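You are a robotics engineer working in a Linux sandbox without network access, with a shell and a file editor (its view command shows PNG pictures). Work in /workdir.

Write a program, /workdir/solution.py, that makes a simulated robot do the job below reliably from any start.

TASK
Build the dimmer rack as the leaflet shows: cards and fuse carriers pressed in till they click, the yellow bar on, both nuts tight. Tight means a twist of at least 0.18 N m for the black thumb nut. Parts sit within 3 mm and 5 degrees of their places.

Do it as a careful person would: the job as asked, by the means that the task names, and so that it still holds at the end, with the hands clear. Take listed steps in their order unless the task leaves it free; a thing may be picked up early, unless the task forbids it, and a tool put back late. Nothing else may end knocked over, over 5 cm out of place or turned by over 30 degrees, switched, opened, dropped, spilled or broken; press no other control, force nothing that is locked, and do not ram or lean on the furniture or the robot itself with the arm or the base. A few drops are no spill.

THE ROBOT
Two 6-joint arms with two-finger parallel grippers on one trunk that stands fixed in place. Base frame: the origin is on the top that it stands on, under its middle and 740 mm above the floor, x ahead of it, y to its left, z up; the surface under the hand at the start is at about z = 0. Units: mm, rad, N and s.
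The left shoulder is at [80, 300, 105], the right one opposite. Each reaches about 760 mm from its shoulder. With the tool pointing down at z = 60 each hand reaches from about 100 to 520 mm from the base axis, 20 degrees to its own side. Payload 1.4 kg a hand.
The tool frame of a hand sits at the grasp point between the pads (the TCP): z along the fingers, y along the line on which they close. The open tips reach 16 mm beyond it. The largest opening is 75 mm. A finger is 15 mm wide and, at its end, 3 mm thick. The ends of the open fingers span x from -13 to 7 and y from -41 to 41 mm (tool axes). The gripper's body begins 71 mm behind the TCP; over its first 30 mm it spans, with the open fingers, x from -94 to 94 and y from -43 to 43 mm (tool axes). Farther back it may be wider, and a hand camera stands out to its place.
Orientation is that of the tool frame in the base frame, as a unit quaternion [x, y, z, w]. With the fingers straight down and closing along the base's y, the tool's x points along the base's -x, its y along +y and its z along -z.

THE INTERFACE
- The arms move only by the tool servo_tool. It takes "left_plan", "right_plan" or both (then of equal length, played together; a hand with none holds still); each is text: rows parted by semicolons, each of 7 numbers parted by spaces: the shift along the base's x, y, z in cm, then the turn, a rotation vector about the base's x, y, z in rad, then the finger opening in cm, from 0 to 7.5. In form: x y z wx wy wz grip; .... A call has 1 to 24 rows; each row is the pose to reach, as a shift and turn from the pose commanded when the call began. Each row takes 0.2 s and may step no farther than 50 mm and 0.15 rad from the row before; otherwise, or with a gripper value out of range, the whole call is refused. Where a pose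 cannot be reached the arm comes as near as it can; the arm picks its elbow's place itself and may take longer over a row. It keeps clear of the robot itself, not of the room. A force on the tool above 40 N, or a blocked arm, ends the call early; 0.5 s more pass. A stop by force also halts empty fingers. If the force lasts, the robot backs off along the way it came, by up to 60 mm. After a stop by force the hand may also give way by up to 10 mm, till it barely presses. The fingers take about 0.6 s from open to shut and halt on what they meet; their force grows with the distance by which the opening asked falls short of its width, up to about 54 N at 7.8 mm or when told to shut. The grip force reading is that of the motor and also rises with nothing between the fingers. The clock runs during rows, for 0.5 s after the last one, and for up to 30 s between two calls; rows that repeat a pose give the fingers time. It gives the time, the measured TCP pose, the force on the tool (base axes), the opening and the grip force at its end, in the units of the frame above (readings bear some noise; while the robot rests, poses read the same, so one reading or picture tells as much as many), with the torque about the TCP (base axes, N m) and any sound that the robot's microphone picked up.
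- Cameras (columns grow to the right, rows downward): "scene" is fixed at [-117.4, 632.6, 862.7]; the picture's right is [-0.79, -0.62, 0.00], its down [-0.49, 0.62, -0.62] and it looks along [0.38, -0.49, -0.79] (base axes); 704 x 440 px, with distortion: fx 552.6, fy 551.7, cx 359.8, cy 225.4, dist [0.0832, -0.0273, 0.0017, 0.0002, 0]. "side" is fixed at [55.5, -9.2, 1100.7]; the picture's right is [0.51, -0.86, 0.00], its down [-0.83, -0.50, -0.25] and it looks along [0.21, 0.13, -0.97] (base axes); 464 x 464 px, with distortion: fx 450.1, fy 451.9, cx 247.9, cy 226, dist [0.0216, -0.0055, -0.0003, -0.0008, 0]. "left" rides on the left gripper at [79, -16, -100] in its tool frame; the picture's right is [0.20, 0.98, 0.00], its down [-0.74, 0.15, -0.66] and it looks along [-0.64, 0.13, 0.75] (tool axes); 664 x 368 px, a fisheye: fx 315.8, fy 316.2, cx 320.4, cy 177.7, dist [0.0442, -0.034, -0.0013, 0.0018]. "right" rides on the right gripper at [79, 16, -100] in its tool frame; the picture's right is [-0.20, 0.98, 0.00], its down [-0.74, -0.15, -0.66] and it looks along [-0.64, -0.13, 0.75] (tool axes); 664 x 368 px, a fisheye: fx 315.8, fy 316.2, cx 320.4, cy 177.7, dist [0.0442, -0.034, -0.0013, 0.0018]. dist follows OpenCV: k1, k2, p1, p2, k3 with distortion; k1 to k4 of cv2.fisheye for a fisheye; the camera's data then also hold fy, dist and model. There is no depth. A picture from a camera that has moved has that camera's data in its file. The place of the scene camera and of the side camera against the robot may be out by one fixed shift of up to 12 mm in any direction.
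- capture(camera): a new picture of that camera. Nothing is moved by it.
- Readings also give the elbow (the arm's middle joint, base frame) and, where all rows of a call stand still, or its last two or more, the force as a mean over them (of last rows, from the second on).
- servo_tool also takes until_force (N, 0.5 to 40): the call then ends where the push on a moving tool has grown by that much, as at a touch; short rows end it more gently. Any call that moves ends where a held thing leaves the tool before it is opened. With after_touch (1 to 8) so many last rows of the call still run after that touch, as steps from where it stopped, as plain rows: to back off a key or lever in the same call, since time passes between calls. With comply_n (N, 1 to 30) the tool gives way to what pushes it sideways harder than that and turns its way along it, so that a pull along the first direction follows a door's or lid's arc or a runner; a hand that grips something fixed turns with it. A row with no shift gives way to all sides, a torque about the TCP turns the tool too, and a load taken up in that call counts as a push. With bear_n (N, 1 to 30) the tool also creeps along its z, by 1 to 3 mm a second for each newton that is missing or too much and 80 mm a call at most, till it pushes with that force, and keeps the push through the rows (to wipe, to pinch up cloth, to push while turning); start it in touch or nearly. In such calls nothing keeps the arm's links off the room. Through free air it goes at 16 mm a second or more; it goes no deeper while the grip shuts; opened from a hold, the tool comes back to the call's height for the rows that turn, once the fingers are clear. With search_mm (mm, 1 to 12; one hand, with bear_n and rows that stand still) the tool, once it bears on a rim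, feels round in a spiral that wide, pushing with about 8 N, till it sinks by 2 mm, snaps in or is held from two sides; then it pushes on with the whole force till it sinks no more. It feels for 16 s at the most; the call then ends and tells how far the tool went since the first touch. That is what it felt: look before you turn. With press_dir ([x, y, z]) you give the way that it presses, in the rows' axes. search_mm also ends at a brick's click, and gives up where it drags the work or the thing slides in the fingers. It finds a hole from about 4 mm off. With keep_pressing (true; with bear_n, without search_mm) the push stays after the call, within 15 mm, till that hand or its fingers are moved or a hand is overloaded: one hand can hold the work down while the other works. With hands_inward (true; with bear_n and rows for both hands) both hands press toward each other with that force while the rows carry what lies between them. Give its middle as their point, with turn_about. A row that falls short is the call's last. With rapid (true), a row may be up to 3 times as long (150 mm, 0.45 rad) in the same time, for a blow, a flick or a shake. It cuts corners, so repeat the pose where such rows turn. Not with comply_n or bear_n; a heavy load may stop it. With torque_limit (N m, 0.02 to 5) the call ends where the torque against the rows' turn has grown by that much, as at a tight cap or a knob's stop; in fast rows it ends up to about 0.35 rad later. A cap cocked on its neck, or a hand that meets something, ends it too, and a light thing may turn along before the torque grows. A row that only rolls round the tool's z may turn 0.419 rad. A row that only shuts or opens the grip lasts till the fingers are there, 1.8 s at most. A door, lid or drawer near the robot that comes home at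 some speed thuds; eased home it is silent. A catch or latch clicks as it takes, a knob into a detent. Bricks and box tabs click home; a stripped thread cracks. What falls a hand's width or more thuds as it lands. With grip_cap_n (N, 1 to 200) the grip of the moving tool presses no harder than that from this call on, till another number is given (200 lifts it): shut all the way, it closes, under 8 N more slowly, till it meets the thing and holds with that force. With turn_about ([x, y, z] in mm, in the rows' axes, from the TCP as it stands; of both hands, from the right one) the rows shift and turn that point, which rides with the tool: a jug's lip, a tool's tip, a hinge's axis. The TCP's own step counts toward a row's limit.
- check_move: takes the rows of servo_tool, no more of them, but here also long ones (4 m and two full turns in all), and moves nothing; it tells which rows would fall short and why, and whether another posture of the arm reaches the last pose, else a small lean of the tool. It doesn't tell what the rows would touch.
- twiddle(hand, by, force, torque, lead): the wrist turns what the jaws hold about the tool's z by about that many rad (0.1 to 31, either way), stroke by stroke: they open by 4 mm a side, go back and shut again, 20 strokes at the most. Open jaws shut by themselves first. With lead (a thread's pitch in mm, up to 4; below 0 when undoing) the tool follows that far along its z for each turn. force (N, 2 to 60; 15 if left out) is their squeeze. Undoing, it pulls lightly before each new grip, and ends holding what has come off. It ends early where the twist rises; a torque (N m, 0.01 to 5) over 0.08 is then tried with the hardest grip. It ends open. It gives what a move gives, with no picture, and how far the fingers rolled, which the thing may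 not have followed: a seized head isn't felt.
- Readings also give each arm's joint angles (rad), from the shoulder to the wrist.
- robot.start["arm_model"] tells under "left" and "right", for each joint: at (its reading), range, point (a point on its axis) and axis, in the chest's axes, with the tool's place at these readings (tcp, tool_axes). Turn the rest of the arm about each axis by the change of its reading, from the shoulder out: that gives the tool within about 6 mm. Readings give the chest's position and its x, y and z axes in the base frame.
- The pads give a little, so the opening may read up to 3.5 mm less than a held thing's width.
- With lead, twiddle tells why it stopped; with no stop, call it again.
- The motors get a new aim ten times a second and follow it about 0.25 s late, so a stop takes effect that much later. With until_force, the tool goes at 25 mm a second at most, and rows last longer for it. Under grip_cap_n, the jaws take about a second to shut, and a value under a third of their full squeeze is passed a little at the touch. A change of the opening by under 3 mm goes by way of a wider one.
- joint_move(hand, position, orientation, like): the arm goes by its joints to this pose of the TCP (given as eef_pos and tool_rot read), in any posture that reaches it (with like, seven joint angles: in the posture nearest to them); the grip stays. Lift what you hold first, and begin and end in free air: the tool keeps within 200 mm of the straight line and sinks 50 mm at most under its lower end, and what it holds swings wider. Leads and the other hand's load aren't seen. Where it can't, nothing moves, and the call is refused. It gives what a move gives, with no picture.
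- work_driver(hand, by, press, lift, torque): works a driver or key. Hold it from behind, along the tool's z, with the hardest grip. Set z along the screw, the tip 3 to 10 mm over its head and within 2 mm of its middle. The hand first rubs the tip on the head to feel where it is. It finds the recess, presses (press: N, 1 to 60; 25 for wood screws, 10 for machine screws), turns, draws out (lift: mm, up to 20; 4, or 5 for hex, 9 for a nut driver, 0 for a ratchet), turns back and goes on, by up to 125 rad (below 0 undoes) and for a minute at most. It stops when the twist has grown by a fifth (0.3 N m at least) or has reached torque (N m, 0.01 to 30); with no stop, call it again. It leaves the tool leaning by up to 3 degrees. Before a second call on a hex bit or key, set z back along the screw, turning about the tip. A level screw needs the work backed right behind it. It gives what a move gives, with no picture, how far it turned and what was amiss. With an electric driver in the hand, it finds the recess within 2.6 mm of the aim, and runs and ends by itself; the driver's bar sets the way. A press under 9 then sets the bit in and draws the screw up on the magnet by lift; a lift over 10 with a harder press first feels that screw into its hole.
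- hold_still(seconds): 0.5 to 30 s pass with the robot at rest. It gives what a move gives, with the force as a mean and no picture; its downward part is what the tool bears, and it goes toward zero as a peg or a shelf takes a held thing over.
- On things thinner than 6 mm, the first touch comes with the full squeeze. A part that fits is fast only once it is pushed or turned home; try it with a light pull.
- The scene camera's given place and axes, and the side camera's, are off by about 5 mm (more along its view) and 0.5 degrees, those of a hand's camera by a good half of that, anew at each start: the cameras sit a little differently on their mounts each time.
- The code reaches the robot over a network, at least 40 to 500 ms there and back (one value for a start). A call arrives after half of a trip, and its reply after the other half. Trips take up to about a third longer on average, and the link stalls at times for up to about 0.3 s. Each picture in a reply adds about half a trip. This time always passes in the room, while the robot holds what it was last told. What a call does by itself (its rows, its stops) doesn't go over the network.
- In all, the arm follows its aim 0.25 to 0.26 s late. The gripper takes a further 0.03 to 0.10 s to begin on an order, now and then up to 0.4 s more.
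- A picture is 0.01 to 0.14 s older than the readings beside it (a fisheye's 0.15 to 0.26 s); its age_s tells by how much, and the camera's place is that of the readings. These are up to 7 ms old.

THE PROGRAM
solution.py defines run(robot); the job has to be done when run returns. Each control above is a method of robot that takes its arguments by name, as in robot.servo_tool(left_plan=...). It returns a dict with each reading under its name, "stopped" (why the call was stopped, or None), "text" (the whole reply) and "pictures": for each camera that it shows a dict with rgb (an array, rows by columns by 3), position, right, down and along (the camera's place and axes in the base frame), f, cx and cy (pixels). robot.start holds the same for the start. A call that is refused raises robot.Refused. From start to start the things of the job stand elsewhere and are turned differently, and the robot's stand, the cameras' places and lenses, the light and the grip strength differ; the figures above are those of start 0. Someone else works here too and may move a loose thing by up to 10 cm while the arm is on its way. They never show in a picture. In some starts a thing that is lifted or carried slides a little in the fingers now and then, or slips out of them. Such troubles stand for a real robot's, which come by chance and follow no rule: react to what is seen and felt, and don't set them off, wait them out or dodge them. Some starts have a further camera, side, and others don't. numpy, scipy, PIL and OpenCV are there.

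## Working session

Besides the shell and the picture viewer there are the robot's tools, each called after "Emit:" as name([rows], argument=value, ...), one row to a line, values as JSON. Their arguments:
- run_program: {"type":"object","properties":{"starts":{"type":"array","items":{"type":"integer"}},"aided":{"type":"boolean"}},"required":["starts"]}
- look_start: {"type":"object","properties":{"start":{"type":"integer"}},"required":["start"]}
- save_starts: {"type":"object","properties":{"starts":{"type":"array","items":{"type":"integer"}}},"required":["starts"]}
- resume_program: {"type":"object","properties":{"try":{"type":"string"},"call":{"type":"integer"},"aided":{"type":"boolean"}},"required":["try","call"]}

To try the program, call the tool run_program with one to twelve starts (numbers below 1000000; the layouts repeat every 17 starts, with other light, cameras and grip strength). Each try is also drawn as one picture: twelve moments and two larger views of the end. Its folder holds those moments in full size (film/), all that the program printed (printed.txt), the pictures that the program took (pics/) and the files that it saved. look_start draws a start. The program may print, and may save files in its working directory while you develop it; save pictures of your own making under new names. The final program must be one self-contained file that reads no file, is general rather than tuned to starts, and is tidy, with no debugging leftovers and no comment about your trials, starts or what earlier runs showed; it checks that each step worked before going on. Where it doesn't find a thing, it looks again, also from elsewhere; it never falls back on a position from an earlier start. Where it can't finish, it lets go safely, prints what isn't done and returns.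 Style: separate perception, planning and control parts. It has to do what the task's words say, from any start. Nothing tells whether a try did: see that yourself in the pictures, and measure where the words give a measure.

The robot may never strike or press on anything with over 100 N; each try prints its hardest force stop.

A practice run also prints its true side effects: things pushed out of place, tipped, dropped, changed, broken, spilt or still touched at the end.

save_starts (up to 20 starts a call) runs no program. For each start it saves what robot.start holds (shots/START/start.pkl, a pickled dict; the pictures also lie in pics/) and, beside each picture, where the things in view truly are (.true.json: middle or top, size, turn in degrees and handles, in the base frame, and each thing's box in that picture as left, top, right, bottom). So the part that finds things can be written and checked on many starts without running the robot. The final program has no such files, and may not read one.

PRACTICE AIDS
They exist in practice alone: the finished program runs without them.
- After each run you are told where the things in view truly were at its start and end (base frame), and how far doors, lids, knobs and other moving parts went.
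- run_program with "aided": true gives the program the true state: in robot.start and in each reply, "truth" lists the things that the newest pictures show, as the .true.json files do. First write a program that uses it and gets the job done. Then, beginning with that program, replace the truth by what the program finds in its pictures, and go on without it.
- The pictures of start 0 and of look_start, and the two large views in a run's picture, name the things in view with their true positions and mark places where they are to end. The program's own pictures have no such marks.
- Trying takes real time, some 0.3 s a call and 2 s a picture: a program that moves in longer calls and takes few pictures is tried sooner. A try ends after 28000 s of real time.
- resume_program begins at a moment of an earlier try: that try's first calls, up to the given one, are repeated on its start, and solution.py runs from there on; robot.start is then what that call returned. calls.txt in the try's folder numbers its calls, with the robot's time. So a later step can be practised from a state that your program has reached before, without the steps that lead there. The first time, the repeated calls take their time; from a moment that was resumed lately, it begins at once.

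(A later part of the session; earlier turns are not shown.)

```bash
cd /workdir; cat src/c_view.py src/d_calib.py
```

```text
# =====================================================================================
# Perception, part 1: pictures of the hand cameras, their colours and their edges
# =====================================================================================

# Colours as blobs in (log red / green, log blue / green, log green), the board being white:
# colour, weight, middle, spread of each, and the three correlations.
COLOUR_BLOBS = np.array([
    (BOARD, 1.0, 0.0, 0.0, -0.05, 0.03, 0.03, 0.18, 0, 0, 0),
    (MAT, 1.0, -0.30, 0.24, -0.35, 0.05, 0.05, 0.2, 0, 0, 0),
    (GREY, 1.0, -0.02, 0.08, -0.8, 0.04, 0.06, 0.4, 0, 0, 0),
    (BLACK, 1.0, 0.0, 0.04, -1.35, 0.05, 0.06, 0.4, 0, 0, 0),
    (BLUE, 1.0, -0.45, 0.50, -0.8, 0.14, 0.12, 0.4, 0, 0, 0),
    (RED, 1.0, 0.8, 0.0, -1.0, 0.2, 0.08, 0.4, 0, 0, 0),
    (GREEN, 1.0, -0.5, -0.5, -0.5, 0.14, 0.14, 0.35, 0, 0, 0),
    (PCB, 0.8, -0.6, -0.35, -0.6, 0.18, 0.13, 0.4, 0, 0, 0),
    (PCB, 0.2, -0.25, -0.15, -0.1, 0.12, 0.08, 0.3, 0, 0, 0),
    (YELLOW, 1.0, 0.2, -0.8, -0.2, 0.1, 0.3, 0.4, 0, 0, 0),
    (ORANGE, 1.0, 0.45, -0.5, -0.35, 0.1, 0.2, 0.3, 0, 0, 0),
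    (PINK, 1.0, 0.4, 0.1, -0.4, 0.1, 0.06, 0.3, 0, 0, 0),
    (METAL, 1.0, 0.0, 0.0, 0.0, 0.05, 0.06, 0.4, 0, 0, 0),
])
COLOUR_SHARES = np.array([0.25, 0.25, 0.15, 0.1, 0.03, 0.02, 0.02, 0.08, 0.02, 0.01, 0.01, 0.03], np.float32)


def colour_features(rgb, white):
    logs = np.log(np.asarray(rgb, np.float32) / np.float32(white) + np.float32(0.05))
    return np.stack([logs[..., 0] - logs[..., 1], logs[..., 2] - logs[..., 1], logs[..., 1]], axis=-1)


def colour_likelihood(rgb, white):
    """How well pixels fit each colour; the last entry stands for an unknown colour."""
    features = colour_features(rgb, white).reshape(-1, 3)
    fits = np.zeros((ANY + 1, len(features)), np.float32)
    for colour, weight, *rest in COLOUR_BLOBS:
        a, b, c = rest[6:]
        root = np.linalg.cholesky(np.array([[1, a, b], [a, 1, c], [b, c, 1]]) * np.outer(rest[3:6], rest[3:6]))
        off = np.float32(np.linalg.inv(root)) @ (features - np.float32(rest[:3])).T
        tail = 1 / (1 + (off * off).sum(axis=0) / 5)
        fits[int(colour)] += np.float32(weight / root.diagonal().prod()) * (tail * tail) ** 2
    fits[ANY] = COLOUR_SHARES @ fits[:ANY] + 0.3
    return fits.T.reshape(np.shape(rgb)[:-1] + (ANY + 1,))


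class Lens:
    """A fisheye lens."""

    def __init__(self, picture):
        self.focal = np.array([picture["f"], picture["fy"]], np.float32)
        self.centre = np.array([picture["cx"], picture["cy"]], np.float32)
        self.k = [np.float32(k) for k in picture["dist"]]
        self.size = np.array(picture["rgb"].shape[1::-1])
        cells = np.stack(np.meshgrid(*(np.arange(n // 2) for n in self.size)), axis=-1) * 2 + 0.5
        self.cell_rays, self.cell_used = self.rays(cells).astype(np.float32), self.sees(cells)

    def stretch(self, angle):
        s, k = angle * angle, self.k
        return 1 + s * (k[0] + s * (k[1] + s * (k[2] + s * k[3])))

    def project(self, points):
        out = np.sqrt(points[..., 0] ** 2 + points[..., 1] ** 2) + 1e-6
        angle = np.minimum(np.arctan2(out, points[..., 2]), 1.5)
        return self.centre + self.focal * points[..., :2] * (angle * self.stretch(angle) / out)[..., None]

    def rays(self, pixels):
        flat = (pixels - self.centre) / self.focal
        out = angle = np.linalg.norm(flat, axis=-1, keepdims=True) + 1e-9
        for _ in range(5):
            angle = out / self.stretch(angle)
        return np.concatenate([flat / out * np.sin(angle), np.cos(angle)], axis=-1)

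    def sees(self, pixels, border=3):
        return ((pixels > border) & (pixels < self.size - 1 - border)).all(axis=-1) & (
            np.linalg.norm((pixels - self.centre) / self.focal, axis=-1) < 1.0)


def cast(things, origin, rays):
    """Depth, colour and face number where rays first meet any of the things (pairs of body and pose)."""
    depth, colour, face = np.full(len(rays), np.inf), np.full(len(rays), ANY), np.full(len(rays), -1)
    for number, (body, T) in enumerate(things):
        reach, met = body.cast(apply(inv(T), origin), rays @ T[:3, :3])
        nearer = reach < depth
        depth[nearer], colour[nearer] = reach[nearer], body.colours[met[nearer]]
        face[nearer] = 10000 * number + met[nearer]
    return depth, colour, face


class View:
    """One picture of a hand camera, with all that is known about how it was taken."""

    def __init__(self, rgb, lens, hand, stances):
        self.rgb, self.lens, self.hand, self.stances = rgb, lens, hand, stances
        self.white, self.camera, self.robot_parts, self.sighting = None, ORIGIN, [], None

    def sample(self, pixels):
        return cv2.remap(self.rgb.astype(np.float32), pixels.astype(np.float32), None, cv2.INTER_LINEAR,
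                         borderMode=cv2.BORDER_REPLICATE)

    def outline(self, body, T, others):
        """The body's edge points that should show: index, pixel, normal, colours on both sides."""
        to_camera = inv(self.camera) @ T
        points = apply(to_camera, body.edge)
        facing = np.einsum("ijk,ik->ij", body.sides, unit(inv(to_camera)[:3, 3] - body.edge)) > 0
        pixels = self.lens.project(points)
        along = self.lens.project(points + body.tangent @ to_camera[:3, :3].T) - pixels
        clear = np.linalg.norm(along, axis=1) * np.linalg.norm(points, axis=1) > 0.3 * self.lens.focal[0]
        index = np.flatnonzero(clear & self.lens.sees(pixels) & facing.any(axis=1)
                               & ~(body.smooth & facing.all(axis=1)))
        pixels, normals = pixels[index], unit(along[index]) @ [[0, 1], [-1, 0]]
        probes = pixels + np.multiply.outer([0, -0.9, 0.9], normals)
        depth, colour, face = (a.reshape(3, -1) for a in cast(
            [(body, T)] + list(others) + self.robot_parts, self.camera[:3, 3],
            self.lens.rays(probes.reshape(-1, 2)) @ self.camera[:3, :3].T))
        span = np.linalg.norm(points[index], axis=1)
        shown = (depth[0] > span - 0.6) & (depth[1:].min(axis=0) > span - 12) & (face[1] != face[2])
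        return index[shown], pixels[shown], normals[shown], colour[1:, shown].T

    def find_edges(self, body, T, others, reach):
        """Seeks the body's edges within so many pixels. Gives for each edge point its place on the body,
        the plane through the camera on which it was seen, and how good the match is (0 to 1)."""
        index, pixels, normals, colours = self.outline(body, T, others)
        if not len(index):
            return np.zeros((0, 3)), np.zeros((0, 3)), np.zeros(0)
        step = 0.5 if reach < 6 else 1.0
        pad, half = int(3 / step), int(round(0.5 / step + 0.01))
        offsets = np.arange(-int(reach / step) - pad, int(reach / step) + pad + 1) * step
        line = pixels[:, None] + offsets[:, None] * normals[:, None]
        beside = (normals @ [[0, 1], [-1, 0]])[:, None]
        rgb = (self.sample(line) + self.sample(line + beside) + self.sample(line - beside)) / 3
        level = ndimage.uniform_filter1d(rgb.mean(axis=2), 2 * pad + 1, axis=1) + 0.25 * np.mean(self.white)
        jump = np.linalg.norm(np.roll(rgb, -half, axis=1) - np.roll(rgb, half, axis=1), axis=2) / (2 * half * step)
        fits = colour_likelihood(rgb, self.white)
        odds = np.take_along_axis(fits, colours[:, None, :], axis=2)
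        known = colours != ANY
        rival = np.where((colours[:, 0] != colours[:, 1])[:, None, None], odds[..., ::-1], 0) + fits[..., ANY:]
        belief = ndimage.uniform_filter1d(odds / (odds + 0.5 * rival), pad - 1, axis=1)
        before, after = np.roll(belief, pad // 2, axis=1), np.roll(belief, -(pad // 2), axis=1)
        change = np.clip(((before - after) * [1, -1] * known[:, None]).sum(axis=2)
                         / np.maximum(known.sum(axis=1), 1)[:, None], 0, 1)
        match = np.where((colours[:, 0] == colours[:, 1])[:, None],
                         0.5 * before[..., 0] * after[..., 0], 0.12 + change) * known.any(axis=1)[:, None]
        peak = (jump >= np.roll(jump, 1, axis=1)) & (jump > np.roll(jump, -1, axis=1))
        score = (np.minimum(match * 1.3, 1) * np.tanh(jump / level / 0.12) * peak)[:, pad:-pad]
        best = (score * np.exp(-0.7 * (offsets[pad:-pad] / reach) ** 2)).argmax(axis=1)
        rows = np.arange(len(index))
        low, middle, high = (jump[rows, best + pad + k] for k in (-1, 0, 1))
        fine = np.clip(0.5 * (high - low) / np.maximum(2 * middle - low - high, 1e-6), -0.5, 0.5)
        found = pixels + (offsets[best + pad] + fine * step)[:, None] * normals
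        planes = unit(np.cross(self.lens.rays(found), self.lens.rays(found + beside[:, 0])))
        return body.edge[index], planes, score[rows, best]


def edge_rows(to_camera, points, planes, focal):
    """Misfit of edge points in pixels, and how it changes with a shift and a turn in the body's axes."""
    seen = apply(to_camera, points)
    scale = focal / np.linalg.norm(seen, axis=1)
    pull = planes @ to_camera[:3, :3] * scale[:, None]
    return (planes * seen).sum(axis=1) * scale, np.c_[pull, np.cross(points, pull)]


def about(point):
    """Turns a small shift and turn at the origin into the same motion, told at the given point."""
    lever = np.eye(6)
    lever[:3, 3:] = np.cross(np.eye(3), point).T
    return lever


def spring_at(point, mm, rad):
    return about(point).T @ np.diag(np.repeat([mm ** -2.0, rad ** -2.0], 3)) @ about(point)


def fit_pose(body, T, views, others, reaches, spring, rest=None):
    """Moves a body till its edges lie on those in the views, held by a spring to its pose of rest.
    Gives the pose, the share of its edges that were found there, and the information matrix."""
    rest = T if rest is None else rest
    for reach in reaches:
        found = [view.find_edges(body, T, others, reach) for view in views]
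        quality = np.concatenate([f[2] for f in found])
        for _ in range(4):
            rows = [edge_rows(inv(v.camera) @ T, f[0], f[1], v.lens.focal[0]) for v, f in zip(views, found)]
            misfit, slopes = (np.concatenate(part) for part in zip(*rows))
            weights = quality ** 2 / (1 + (misfit / max(reach / 4, 0.6)) ** 2) / max(reach / 3, 1)
            information = slopes.T @ (slopes * weights[:, None])
            pull = slopes.T @ (weights * misfit) + spring @ six(inv(rest) @ T)
            T = T @ small(-np.linalg.solve(information + spring, pull))
    share = (np.minimum(quality / 0.3, 1) * (abs(misfit) < 1.2)).sum() / (len(misfit) + 5)
    return T, share, information


def evolve(score, states, vary, spread, rounds, rng):
    """Improves the best of some guesses side by side. A round: how many to keep, tries for each, step size."""
    values = score(states)
    for keep, tries, size in rounds:
        best = np.argsort(-values)[:keep]
        states, values, rows = states[best], values[best], np.arange(len(best))
        steps = rng.normal(0, size, (len(best), tries, len(spread))) * spread
        young = vary(np.repeat(states, tries, axis=0), steps.reshape(-1, len(spread)))
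        marks = score(young).reshape(-1, tries)
        order = np.argsort(-marks, axis=1)[:, :max(tries // 5, 2)]
        mean = vary(states, steps[rows[:, None], order].mean(axis=1))
        pool = np.stack([states, young[rows * tries + order[:, 0]], mean])
        marks = np.stack([values, marks[rows, order[:, 0]], score(mean)])
        states, values = pool[marks.argmax(axis=0), rows], marks.max(axis=0)
    order = np.argsort(-values)
    return states[order], values[order]


class Evidence:
    """How much better each colour explains the cells (2 x 2 pixels) of a view than the known things do."""

    def __init__(self, view, things):
        self.view, self.shape = view, view.lens.cell_used.shape
        self.rays = view.lens.cell_rays.reshape(-1, 3) @ np.float32(view.camera[:3, :3].T)
        fits = colour_likelihood(cv2.resize(view.rgb, self.shape[::-1], interpolation=cv2.INTER_AREA), view.white)
        self.fits = np.log(fits + np.float32(0.15) * fits[..., ANY:]).astype(np.float16)
        self.depth = np.where(view.lens.cell_used, np.float32(np.inf), np.float32(0))
        self.colour = np.full(self.shape, ANY)
        self.add(list(things) + view.robot_parts)

    def add(self, things):
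        depth, colour, _ = (a.reshape(self.shape) for a in cast(things, self.view.camera[:3, 3], self.rays))
        nearer = depth < self.depth
        self.depth[nearer], self.colour[nearer] = depth[nearer], colour[nearer]
        explained = np.max([np.take_along_axis(self.fits, np.roll(self.colour, by, (0, 1))[..., None], axis=2)
                            for by in ((0, 0), (0, 1), (0, -1), (1, 0), (-1, 0))], axis=0)
        self.gain = np.clip(self.fits.astype(np.float32) - explained.astype(np.float32), -2.5, 2.5)

    def cells(self, x, y, z):
        """The cell in which points (in the camera's axes) show, and their distance."""
        lens, out = self.view.lens, np.sqrt(x * x + y * y) + np.float32(1e-6)
        angle = np.minimum(np.arctan2(out, z), np.float32(1.5))
        scale = angle * lens.stretch(angle) / out
        column, row = (np.clip((lens.centre[k] + 0.5) / 2 + lens.focal[k] / 2 * scale * value, 0,
                               self.shape[1 - k] - 1).astype(np.int32) for k, value in enumerate((x, y)))
        return row * self.shape[1] + column, np.sqrt(out * out + z * z)

    def weigh(self, surface, to_camera):
        """For each of some poses of a surface: the gain summed over its cells, and the number of those."""
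        points, normals, colours, areas = surface[:, :3], surface[:, 3:6], surface[:, 6], surface[:, 7]
        seen = np.float32(to_camera[:, :3, :3]) @ points.T + np.float32(to_camera[:, :3, 3:])
        cell, span = self.cells(seen[:, 0], seen[:, 1], seen[:, 2])
        facing = (np.float32(inv(to_camera)[:, :3, 3]) @ normals.T - (points * normals).sum(axis=1)) / span
        size = (np.maximum(facing, 0) * (span < self.depth.ravel()[cell] + 4) * areas
                * (self.view.lens.focal[0] / 2 / np.maximum(span, 170)) ** 2)
        return (size * self.gain.ravel()[cell * (ANY + 1) + colours.astype(np.int32)]).sum(axis=1), size.sum(axis=1)


# =====================================================================================
# Perception, part 2: where the hands and their cameras truly are, learnt from the fixture
# =====================================================================================

WRIST_LIMIT = 1.35


class ArmModel:
    """Turns joint readings into true poses in the world. Its unknowns are the pose of the arm's foot,
    an offset and a sag of each joint, and the seat of the camera."""

    SPREAD = np.r_[[20] * 3, [0.02] * 3, [0.012] * 3, [0.04] * 3,
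                   1e-6, 0.001, 0.002, 0.008, 0.01, 0.004, 2.5, 2.5, 5, [0.005] * 3]

    def __init__(self, hand, stand):
        self.hand, self.stand, self.sightings, self.finger_sighting = hand, stand, [], None
        self.adopt(np.zeros(len(self.SPREAD)))

    def adopt(self, x):
        self.x, self.base, self.mount = x, self.foot(x), MOUNT[self.hand] @ small(x[18:])

    def foot(self, x):
        return self.stand @ shift(*ARM_BASE[self.hand]) @ small(x[..., :6]) @ shift(*-ARM_BASE[self.hand])

    def bend(self, q, x=None):
        """True joint angles less the read ones."""
        x = self.x if x is None else x
        return x[..., 6:12] + x[..., 12:18] * gravity_torques(self.hand, q)

    def tool(self, q):
        """The tool's true pose at these joint readings."""
        return self.base @ forward(self.hand, q + self.bend(q))

    def camera(self, q, x):
        return self.foot(x) @ forward(self.hand, q + self.bend(q, x)) @ MOUNT[self.hand] @ small(x[..., 18:])

    def joints(self, T):
        """The joint readings at which the tool truly has these poses, and how far they are from a limit."""
        true, margin = inverse(self.hand, inv(self.base) @ T)
        q = true - self.bend(true - self.x[6:12])
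        read_margin = np.minimum(q - JOINT_LOW, JOINT_HIGH - q).min(axis=-1)
        return q, np.minimum(np.minimum(margin, read_margin), WRIST_LIMIT - abs(q[..., 4]))

    def things(self, q, gap):
        """The arm as bodies with poses."""
        starts, ends, axis, tool = link_ends(self.hand, q + self.bend(q))
        links = self.base @ pose(frame(ends - starts, axis + 0.01), starts)
        return gripper_things(self.base @ tool, gap) + [(CAMERA_ARM, self.base @ tool)] + list(zip(LINKS, links))

    def refit(self):
        """Fits the unknowns to all sightings, trusting those less that don't go with the rest."""
        q, seen, weight = (np.array(column) for column in zip(*self.sightings))
        x, probes = self.x, np.r_[np.zeros((1, len(self.x))), np.diag(1e-3 * self.SPREAD)]
        for round_ in range(5):
            trials = (x + probes)[:, None]
            misfit, weights = six(seen @ inv(self.camera(q, trials))), weight
            if self.finger_sighting:
                mount, finger_weight = self.finger_sighting
                misfit = np.concatenate([misfit, six(mount @ inv(MOUNT[self.hand] @ small(trials[..., 18:])))], 1)
                weights = np.r_[weight, finger_weight[None]]
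            slopes = np.moveaxis(misfit[1:] - misfit[0], 0, -1) / 1e-3
            strain = np.einsum("ni,nij,nj->n", misfit[0], weights, misfit[0])
            weights = weights / (1 + strain / max(12.0, 2 * np.median(strain)))[:, None, None]
            pull = np.einsum("nik,nij->kj", slopes, weights @ misfit[0][..., None])[:, 0] + x / self.SPREAD
            stiffness = np.einsum("nik,nil->kl", slopes, weights @ slopes) + np.eye(len(x))
            x = x - self.SPREAD * np.linalg.solve(stiffness, pull)
        self.adopt(x)


def loosened(information, spring):
    """The information that is left when a measured pose hangs on a spring."""
    return information - information @ np.linalg.solve(information + spring, information)


def slack_at(camera):
    return spring_at(camera[:3, 3], 0.45, 0.0018)


def place_view(view, models):
    """Sets the view's camera from the arm's model and its own sighting, and the robot's parts in it."""
    q, gap = view.stances[view.hand]
    model = models[view.hand]
    view.camera = model.tool(q) @ model.mount
    if view.sighting:
        seen, information = view.sighting
        misfit = six(seen @ inv(view.camera))
        view.camera = small(np.linalg.solve(information + slack_at(view.camera), information @ misfit)) @ view.camera
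    other = other_hand(view.hand)
    view.robot_parts = (gripper_things(view.camera @ inv(model.mount), gap) + model.things(q, gap)[4:6]
                        + models[other].things(*view.stances[other]) + [(STAND, model.base)])


def sight_fixture(view, others, reaches):
    """Measures the camera's pose against the fixture's edges. Gives the share of them that was found."""
    spring = spring_at(view.camera[:3, 3], 2.0 * reaches[0], 0.006 * reaches[0])
    T, share, information = fit_pose(FIXTURE, ORIGIN, [view], [(ROOM, ORIGIN)] + others, reaches, spring)
    view.sighting = (inv(T) @ view.camera, information) if share > 0.25 else None
    return share


def sighting_row(view):
    seen, information = view.sighting
    return view.stances[view.hand][0], seen, loosened(information, slack_at(seen))


def sight_fingers(views, model):
    """Measures the camera's seat against the open fingers, in a picture from which the background is washed out."""
    washed = View(np.uint8(np.sort([v.rgb for v in views], axis=0)[len(views) // 2:].mean(axis=0)),
                  views[0].lens, model.hand, None)
    washed.white, washed.camera = views[0].white, model.mount
    spring = spring_at(model.mount[:3, 3], 5.0, 0.004)
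    T, share, information = fit_pose(OPEN_FINGERS, ORIGIN, [washed], [], (12, 8, 5, 3, 2), spring)
    if share > 0.25:
        model.finger_sighting = (inv(T) @ washed.camera, loosened(information, spring_at(np.zeros(3), 0.3, 0.01)))
    return share


def board_white(views):
    """The colour that the lit board has for one camera."""
    samples = []
    for view in views:
        rays = view.lens.cell_rays[::4, ::4].reshape(-1, 3) @ view.camera[:3, :3].T
        colour = cast([(FIXTURE, ORIGIN)] + view.robot_parts, view.camera[:3, 3], rays)[1]
        samples.append(view.rgb[::8, ::8].reshape(-1, 3)[colour == BOARD] + 1.0)
    samples = np.concatenate(samples)
    plain = samples[(abs(np.log(samples[:, 2] / samples[:, 0])) < 0.3)
                    & (abs(np.log(samples[:, 1] ** 2 / samples[:, 0] / samples[:, 2])) < 0.3)]
    low, high = np.percentile(plain[:, 1], (55, 90))
    return np.median(plain[(plain[:, 1] >= low) & (plain[:, 1] <= high)], axis=0)


def search_fixture(views, models, rng):
    """Finds the fixture by its colours, and with it the wrists' largest errors."""
    ring = np.array([(x, y, 0, 0, 0, 1, MAT, 900) for x in range(-225, 200, 30) for y in range(-465, 466, 30)
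                     if abs(x) > 150 or abs(y) > 380], np.float32)
    surface = FIXTURE.surface(30.0)
    surface = np.r_[surface[(surface[:, 7] > 300) & (surface[:, 5] > -0.5)], ring]
    clues = [Evidence(view, []) for view in views]
    for clue in clues:
        clue.gain = ndimage.uniform_filter(clue.gain, (3, 3, 1))

    def unknowns(states, hand):
        x = np.zeros((len(states), len(ArmModel.SPREAD)))
        x[:, [0, 1, 2, 9, 10, 11]] = states[:, 3:9] if hand == "left" else states[:, 9:15]
        return x

    def placement(states):
        return pose(axis_turn(2, states[:, 2]), np.c_[states[:, :2], np.zeros(len(states))])

    def score(states):
        return sum(clue.weigh(surface, inv(models[v.hand].camera(v.stances[v.hand][0], unknowns(states, v.hand)))
                              @ placement(states))[0] for v, clue in zip(views, clues))

    guesses = np.array([(x, y, turn) + (0.0,) * 12 for x in range(-120, 121, 30) for y in range(-300, 301, 30)
                        for turn in (-0.2, 0.0, 0.2)])
    spread = np.r_[12, 12, 0.03, [5, 5, 5, 0.02, 0.02, 0.02] * 2]
    rounds = [(4, 40, 1.0)] * 3 + [(1, 80, size) for size in (1.0, 0.7, 0.7, 0.5, 0.5, 0.3, 0.3, 0.2, 0.2)]
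    best = evolve(score, guesses, np.add, spread, rounds, rng)[0][:1]
    for hand, model in models.items():
        model.stand = inv(placement(best)[0]) @ model.stand
        model.adopt(unknowns(best, hand)[0])
```

```bash
cd /workdir; cat src/e_scene.py src/f_plan.py src/g_control.py src/h_job.py
```

```text
# =====================================================================================
# Perception, part 4: the scene as it is believed to be, and looking at it
# =====================================================================================

BOARD_GUESS = (360.0, 0.0, 0.0)


class Part:
    def __init__(self, kind, T):
        self.kind, self.body, self.T, self.placed = kind, SHAPES[kind], T, False


class Scene:
    """The arms, the parts found so far, and room that is kept clear because it hasn't been seen yet."""

    def __init__(self, robot):
        self.rng, self.arms, self.parts = np.random.default_rng(0), {}, []
        self.models = {hand: ArmModel(hand, shift(*-np.array(BOARD_GUESS))) for hand in HANDS}
        for hand in HANDS:
            self.arms[hand] = Arm(robot, hand, self.models[hand], self.arms)
        self.lens = {hand: Lens(robot.start["pictures"][hand]) for hand in HANDS}
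        self.white, self.leaflet, self.unseen, self.masks = {}, [], [], {}

    def pose_of(self, part):
        for arm in self.arms.values():
            if arm.load is part:
                return arm.tool @ arm.hold
        return part.T

    def things(self, without=()):
        """All but the robot, as bodies with poses."""
        return ([(FIXTURE, ORIGIN), (ROOM, ORIGIN)] + self.leaflet
                + [(part.body, self.pose_of(part)) for part in self.parts if part not in without])

    def obstacles(self, hand, without=(), other_at=None):
        other = self.arms[other_hand(hand)]
        return (self.things(list(without) + [self.arms[hand].load]) + self.unseen + [(STAND, self.models[hand].base)]
                + other.model.things(other.q if other_at is None else other_at, other.gap))

    def free_cells(self, hand, gap):
        """The cells of a camera's picture that its own gripper leaves free, with some room to spare."""
        key = (hand, round(gap / 3))
        if key not in self.masks:
            lens, mount = self.lens[hand], self.models[hand].mount
            depth = cast(gripper_things(ORIGIN, gap), mount[:3, 3], lens.cell_rays.reshape(-1, 3) @ mount[:3, :3].T)[0]
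            self.masks[key] = ndimage.minimum_filter(np.isinf(depth).reshape(lens.cell_used.shape) & lens.cell_used, 7)
        return self.masks[key]

    def snap(self, hand):
        """A new view, placed by the arm's model alone."""
        rgb = np.array(self.arms[hand].picture()["rgb"], np.uint8)
        view = View(rgb, self.lens[hand], hand, {h: (arm.q, arm.gap) for h, arm in self.arms.items()})
        view.white = self.white.get(hand)
        place_view(view, self.models)
        return view

    def look(self, hand):
        """A new view, checked against the fixture; the arm's model learns from it."""
        view, model = self.snap(hand), self.models[hand]
        sight_fixture(view, self.things()[2:], (8, 5, 3, 2) if len(model.sightings) < 8 else (4, 2.5, 2))
        if view.sighting:
            model.sightings.append(sighting_row(view))
            model.refit()
            place_view(view, self.models)
        return view

    def calibrate(self, views):
        """Finds the fixture and first models of the arms from a few views. Tells whether it has."""
        def set_white():
            for hand in HANDS:
                self.white[hand] = board_white([v for v in views if v.hand == hand])
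            for view in views:
                view.white = self.white[view.hand]

        set_white()
        search_fixture(views, self.models, self.rng)
        for reaches in ((14, 9, 5, 3), (6, 4, 3, 2)):
            for view in views:
                view.sighting = None
                place_view(view, self.models)
            set_white()
            shares = [sight_fixture(view, [], reaches) for view in views]
            for hand, model in self.models.items():
                model.sightings = [sighting_row(v) for v in views if v.hand == hand and v.sighting]
                if model.sightings:
                    model.refit()
        for view in views:
            place_view(view, self.models)
        return np.median(shares) > 0.4 and min(len(model.sightings) for model in self.models.values()) >= 2


# =====================================================================================
# Planning, part 1: clearance, paths and places to look from
# =====================================================================================

TRAVEL_MARGIN = 18.0
REST = np.array([0.0, -0.62, -0.3, 1.3, 0.0, 0.0])
JOINT_COST = np.array([1.0, 1.0, 0.8, 0.5, 0.5, 0.4])
LINK_BALLS = np.array([(0, 0.7, 42), (0, 1.0, 50), (1, 0.2, 46), (1, 0.4, 42), (1, 0.6, 42), (1, 0.8, 42),
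                       (1, 1.0, 48), (2, 0.5, 42), (2, 1.0, 38), (3, 1.0, 42)])


def ball_clearance(centres, radii, obstacles, within):
    """The least distance of each row of balls from the obstacles, at most the given bound."""
    best = np.full(len(centres), within, np.float32)
    for group in (radii < 6, radii >= 6):
        if group.any() and len(centres):
            points, size = np.float32(centres[:, group]), np.float32(radii[group])
            reach = within + size.max()
            low, high = points.min(axis=1) - reach, points.max(axis=1) + reach
            for body, T in obstacles:
                middle = apply(T, body.middle)
                near = np.flatnonzero(np.linalg.norm(middle - np.clip(middle, low, high), axis=1) < body.radius)
                if len(near):
                    local = (points[near] - np.float32(T[:3, 3])) @ np.float32(T[:3, :3])
                    best[near] = np.minimum(best[near], (body.distance(local, reach) - size).min(axis=1))
    return best


def arm_clearance(model, q, balls, obstacles, within=30.0):
    """The same for an arm at some joint readings, with balls that ride on its tool."""
    starts, ends, _, tool = link_ends(model.hand, q + model.bend(q))
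    link, share = LINK_BALLS[:, 0].astype(int), LINK_BALLS[:, 1:2]
    centres = np.concatenate([apply(tool, balls[:, :3]), starts[:, link] * (1 - share) + ends[:, link] * share], 1)
    return ball_clearance(apply(model.base, centres), np.r_[balls[:, 3], LINK_BALLS[:, 2]], obstacles, within)


def joint_line(a, b, step=0.035):
    return np.linspace(a, b, int(np.linalg.norm((b - a) * JOINT_COST) / step) + 2)


def plan_path(model, start, goal, balls, obstacles, rng):
    """Joint readings along a way that keeps clear; near its ends it may be as tight as they are."""
    ends = np.array([start, goal])
    end_room, end_tools = arm_clearance(model, ends, balls, obstacles), model.tool(ends)

    def is_free(a, b):
        line = joint_line(a, b)
        away = [np.add(*np.multiply(gap_between(model.tool(line), T), [[1], [80]])) for T in end_tools]
        needed = np.minimum(TRAVEL_MARGIN, np.min([room - 1.5 + 0.12 * d for room, d in zip(end_room, away)], 0))
        return (arm_clearance(model, line, balls, obstacles, TRAVEL_MARGIN + 1) >= needed).all()

    nodes, known = ends, {}
    for count in (0, 60, 150, 300):
        share = np.clip(rng.uniform(-0.4, 1.4, (count, 1)), 0, 1)
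        more = start + share * (goal - start) + rng.uniform(0.1, 1.2, (count, 1)) * (
            rng.normal(0, 0.25, (count, 6)) / JOINT_COST + (0, -0.4, -0.15, 0, 0, 0))
        more = np.clip(more, JOINT_LOW + 0.08, JOINT_HIGH - 0.08)
        more = more[(abs(more[:, 4]) < WRIST_LIMIT) & (model.joints(model.tool(more))[1] > 0.02)] if count else more
        if len(more):
            nodes = np.r_[nodes, more[arm_clearance(model, more, balls, obstacles) > TRAVEL_MARGIN]]
        for _ in range(80):
            lengths = np.linalg.norm((nodes[:, None] - nodes) * JOINT_COST, axis=2) + 0.1
            for (i, j), free in known.items():
                lengths[i, j] = lengths[j, i] = lengths[i, j] * free
            total, before = dijkstra(lengths, indices=1, return_predecessors=True)
            if not np.isfinite(total[0]):
                break
            route = [0]
            while route[-1] != 1:
                route.append(before[route[-1]])
            for i, j in zip(route, route[1:]):
                if (i, j) not in known:
                    known[i, j] = is_free(nodes[i], nodes[j])
                if not known[i, j]:
                    break
            else:
                return nodes[route]
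    return None


class Sight:
    """Points that are to be seen, and how well the views so far pin each of them down."""

    def __init__(self, points, distance, normals=None):
        self.points, self.distance, self.normals = np.asarray(points, float), distance, normals
        self.information = np.tile(np.eye(3) / 4, (len(self.points), 1, 1))

    def quality(self, cameras, lens, free_cells):
        """How well each camera would show each point if nothing but its own fingers were in the way."""
        seen = apply(inv(cameras), self.points)
        pixels, span = lens.project(seen), np.linalg.norm(seen, axis=-1)
        column, row = np.moveaxis(np.clip(pixels // 2, 0, np.array(free_cells.shape[::-1]) - 1).astype(int), -1, 0)
        rays = (self.points - cameras[:, None, :3, 3]) / span[..., None]
        facing = np.clip(-1.5 * (rays * (EZ if self.normals is None else self.normals)).sum(axis=-1), 0, 1)
        return free_cells[row, column] * facing * np.minimum(self.distance / span, 1.15) ** 2, rays, span

    def unhidden(self, camera, rays, span, things):
        return cast(things, camera[:3, 3], rays)[0] > span - 3

    def gain(self, quality, rays):
        doubt = np.linalg.inv(self.information)
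        across = np.trace(doubt, axis1=1, axis2=2) - np.einsum("...pi,pij,...pj->...p", rays, doubt, rays)
        return np.log1p(quality * across).mean(axis=-1)

    def note(self, camera, lens, free_cells, things):
        quality, rays, span = (a[0] for a in self.quality(camera[None], lens, free_cells))
        quality = quality * self.unhidden(camera, rays, span, things)
        self.information += quality[:, None, None] * (np.eye(3) - rays[:, :, None] * rays[:, None])


def plan_views(model, now, sight, lens, free_cells, balls, obstacles, things, rng):
    """Joint readings from which the camera adds most to the sight, the best first, with their gains."""
    count = 5000
    doubt = np.trace(np.linalg.inv(sight.information), axis1=1, axis2=2)
    aims = sight.points[rng.choice(len(doubt), count, p=doubt / doubt.sum())]
    rays = unit(rng.normal(0, 1, (count, 3)) * (1, 1, 0.5) - 1.1 * EZ)
    clear = lens.cell_rays[free_cells & (lens.cell_rays[..., 2] > 0.85)]
    turns = frame(rays, rng.normal(0, 1, (count, 3))) @ np.swapaxes(frame(rng.choice(clear, count), EY), 1, 2)
    cameras = pose(turns, aims - rays * sight.distance * rng.uniform(0.85, 1.5, (count, 1)))
    q, margin = model.joints(cameras @ inv(model.mount))
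    usable = np.flatnonzero((margin > 0.07) & (abs(q[:, 0]) < 1.7) & (rays[:, 2] < -0.1))[:500]
    q, cameras = q[usable], cameras[usable]
    if not len(q):
        return []
    free = np.flatnonzero(arm_clearance(model, q, balls, obstacles, TRAVEL_MARGIN + 1) > TRAVEL_MARGIN)
    q, cameras = q[free], cameras[free]
    quality, rays, span = sight.quality(cameras, lens, free_cells)
    handy = 1 / (1 + 0.08 * np.linalg.norm((q - now) * JOINT_COST, axis=1))
    ranked = []
    for k in np.argsort(-sight.gain(quality, rays) * handy)[:20]:
        gain = sight.gain(quality[k] * sight.unhidden(cameras[k], rays[k], span[k], things), rays[k])
        ranked.append((gain * handy[k], q[k]))
    return sorted(ranked, key=lambda pair: -pair[0])


# =====================================================================================
# Control: rows for the arms, in true poses
# =====================================================================================

ROW_MM, ROW_RAD, ROWS_A_CALL = 44.0, 0.13, 24


class Trouble(Exception):
    """A step has not worked; the job looks again and tries anew."""


class Arm:
    """One arm: its last readings, what it was told last, and what it holds."""

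    def __init__(self, robot, hand, model, arms):
        self.robot, self.hand, self.model, self.arms = robot, hand, model, arms
        self.opening, self.load, self.hold, self.offsets = FULL_OPENING, None, None, [np.zeros(3)]
        self.take(robot.start)
        self.aim = self.read

    def take(self, reply):
        R = Rotation.from_quat(reply[self.hand + "_tool_rot"]).as_matrix()
        self.raw = pose(R, reply[self.hand + "_eef_pos"])
        self.gap, self.force = reply[self.hand + "_finger_gap"], np.array(reply[self.hand + "_force"])

    @property
    def read(self):
        return moved(self.raw, -np.mean(self.offsets[-4:], axis=0))

    @property
    def q(self):
        return inverse(self.hand, self.read)[0]

    @property
    def tool(self):
        return self.model.tool(self.q)

    @property
    def aimed_q(self):
        return inverse(self.hand, self.aim)[0]

    @property
    def aimed_tool(self):
        return self.model.tool(self.aimed_q)

    def call(self, control, **arguments):
        reply = getattr(self.robot, control)(**arguments)
        for arm in self.arms.values():
            arm.take(reply)
        return reply

    def picture(self):
        """Takes a picture; the camera's place in it is a finer reading of the hand than the usual one."""
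        picture = self.robot.capture(camera=self.hand)["pictures"][self.hand]
        axes = Rotation.from_matrix(np.array([picture[key] for key in ("right", "down", "along")]).T).as_matrix()
        read = pose(axes, picture["position"]) @ inv(MOUNT[self.hand])
        offset = self.raw[:3, 3] - read[:3, 3]
        if np.linalg.norm(offset) < 4:
            self.offsets.append(offset)
        self.raw = moved(read, np.mean(self.offsets[-4:], axis=0))
        return picture

    def send(self, poses, **options):
        """Plays rows given as read poses. Gives the last reply."""
        for first in range(0, len(poses), ROWS_A_CALL):
            rows = poses[first:first + ROWS_A_CALL]
            numbers = np.c_[(rows[:, :3, 3] - self.aim[:3, 3]) / 10, rotvec(rows[:, :3, :3] @ self.aim[:3, :3].T),
                            np.full(len(rows), self.opening / 10)]
            plan = ";".join(" ".join("%.4f" % value for value in row) for row in numbers)
            reply = self.call("servo_tool", **{self.hand + "_plan": plan}, **options)
            distance, angle = gap_between(self.read, rows[-1])
            if reply["stopped"] or "bear_n" in options or distance > 25 or angle > 0.15:
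                self.aim = self.read
                break
            self.aim = rows[-1]
        return reply

    def follow(self, path, pace=1.0, rest=1, **options):
        """Goes through joint readings, easing in and out; pace is a share of the highest speed."""
        path = np.concatenate([joint_line(a, b, 0.01) for a, b in zip(np.r_[[self.aimed_q], path], path)])
        poses = forward(self.hand, path)
        distance, angle = gap_between(poses[:-1], poses[1:])
        way = np.r_[0, np.cumsum(np.maximum(distance / ROW_MM, angle / ROW_RAD) / pace + 1e-9)]
        count = int(way[-1]) + 2
        steps = np.minimum(np.minimum(np.arange(count), np.arange(count)[::-1]) + 1, 2.0)
        marks = np.r_[np.cumsum(steps) / steps.sum(), np.ones(rest)] * way[-1]
        return self.send(forward(self.hand, np.stack([np.interp(marks, way, q) for q in path.T], 1)), **options)

    def line(self, T, speed=100.0, **options):
        """Takes the tool straight to a true pose, at so many mm a second."""
        q, margin = self.model.joints(blend(self.aimed_tool, T, np.linspace(0, 1, 9)[1:]))
        if margin.min() < -0.02:
            raise Trouble("the %s hand can't reach that far" % self.hand)
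        return self.follow(q, 0.2 * speed / ROW_MM, **options)

    def settle(self, T, tolerance=0.6, tries=3):
        """Makes up for the joints' friction till the tool rests at a true pose."""
        for _ in range(tries):
            distance, angle = gap_between(self.tool, T)
            if distance < tolerance and angle < 0.012 * tolerance:
                break
            self.aim = self.read
            self.line(T, 40.0)

    def grip(self, opening, **options):
        self.opening = float(np.clip(opening, 0, FULL_OPENING))
        return self.send(np.array([self.aim] * 2), **options)


# =====================================================================================
# The job
# =====================================================================================


def slab(top):
    return [(Body([box((-330, 420), (-700, 700), (-10, top), ANY, traced=False)]), ORIGIN)]


def bench_points(x, y, step):
    points = np.array([(a, b, 15.0) for a in np.arange(*x, step) for b in np.arange(*y, step)])
    return points[FIXTURE.distance(points + 25 * EZ) > 5]


class Job:
    def __init__(self, robot):
        self.scene = Scene(robot)
        self.arms, self.rng = self.scene.arms, self.scene.rng

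    def balls(self, arm):
        balls = gripper_balls(arm.hand, max(arm.gap, arm.opening))
        return balls

    def travel(self, arm, goal, without=()):
        path = plan_path(arm.model, arm.aimed_q, goal, self.balls(arm), self.scene.obstacles(arm.hand, without), self.rng)
        if path is None:
            raise Trouble("there is no free way for the %s arm" % arm.hand)
        if arm.follow(path, 0.6 if arm.load else 1.0, rest=2)["stopped"]:
            raise Trouble("the %s arm was stopped on its way" % arm.hand)

    def park(self, arm):
        if np.abs(arm.aimed_q - REST).max() > 0.1:
            self.travel(arm, REST)

    def view_options(self, arm, sight):
        scene = self.scene
        obstacles = scene.obstacles(arm.hand)
        return plan_views(arm.model, arm.q, sight, scene.lens[arm.hand], scene.free_cells(arm.hand, arm.gap),
                          self.balls(arm), obstacles, [t for t in obstacles if not any(t is u for u in scene.unseen)],
                          self.rng)

    def note(self, sight, view):
        sight.note(view.camera, view.lens, self.scene.free_cells(view.hand, view.stances[view.hand][1]),
                   self.scene.things() + view.robot_parts[3:])

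    def survey(self):
        scene, views = self.scene, []
        for arm in self.arms.values():
            arm.follow([REST])
        scene.unseen = slab(175) + [(Body([box((170, 900), (-700, 700), (0, 300), ANY, traced=False),
                                          box((-900, 900), (-900, -470), (0, 900), ANY, traced=False)]), ORIGIN)]
        for arm in self.arms.values():
            side = 1 if arm.hand == "left" else -1
            sight = Sight(bench_points((-170, 171), (-250, 451), 40.0) * (1, side, 1), 380.0)
            for _ in range(3):
                self.travel(arm, self.view_options(arm, sight)[0][1])
                views.append(scene.snap(arm.hand))
                self.note(sight, views[-1])
            self.park(arm)
        print("calibrated", scene.calibrate(views))
        scene.unseen = slab(125)
        scene.leaflet = [(LEAFLET, shift(265, y)) for y in (-110, 90)]
        sight = Sight(bench_points((-300, 201), (-540, 521), 30.0), 300.0)
        for view in views:
            self.note(sight, view)
        for arm in self.arms.values():
            for _ in range(6):
                gain, q = self.view_options(arm, sight)[0]
                self.travel(arm, q)
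                views.append(scene.look(arm.hand))
                self.note(sight, views[-1])
                print(arm.hand, round(gain, 3), views[-1].sighting is not None)
            self.park(arm)
            print("fingers", sight_fingers([v for v in views if v.hand == arm.hand], arm.model))
            arm.model.refit()
        return views


def run(robot):
    Job(robot).survey()
```

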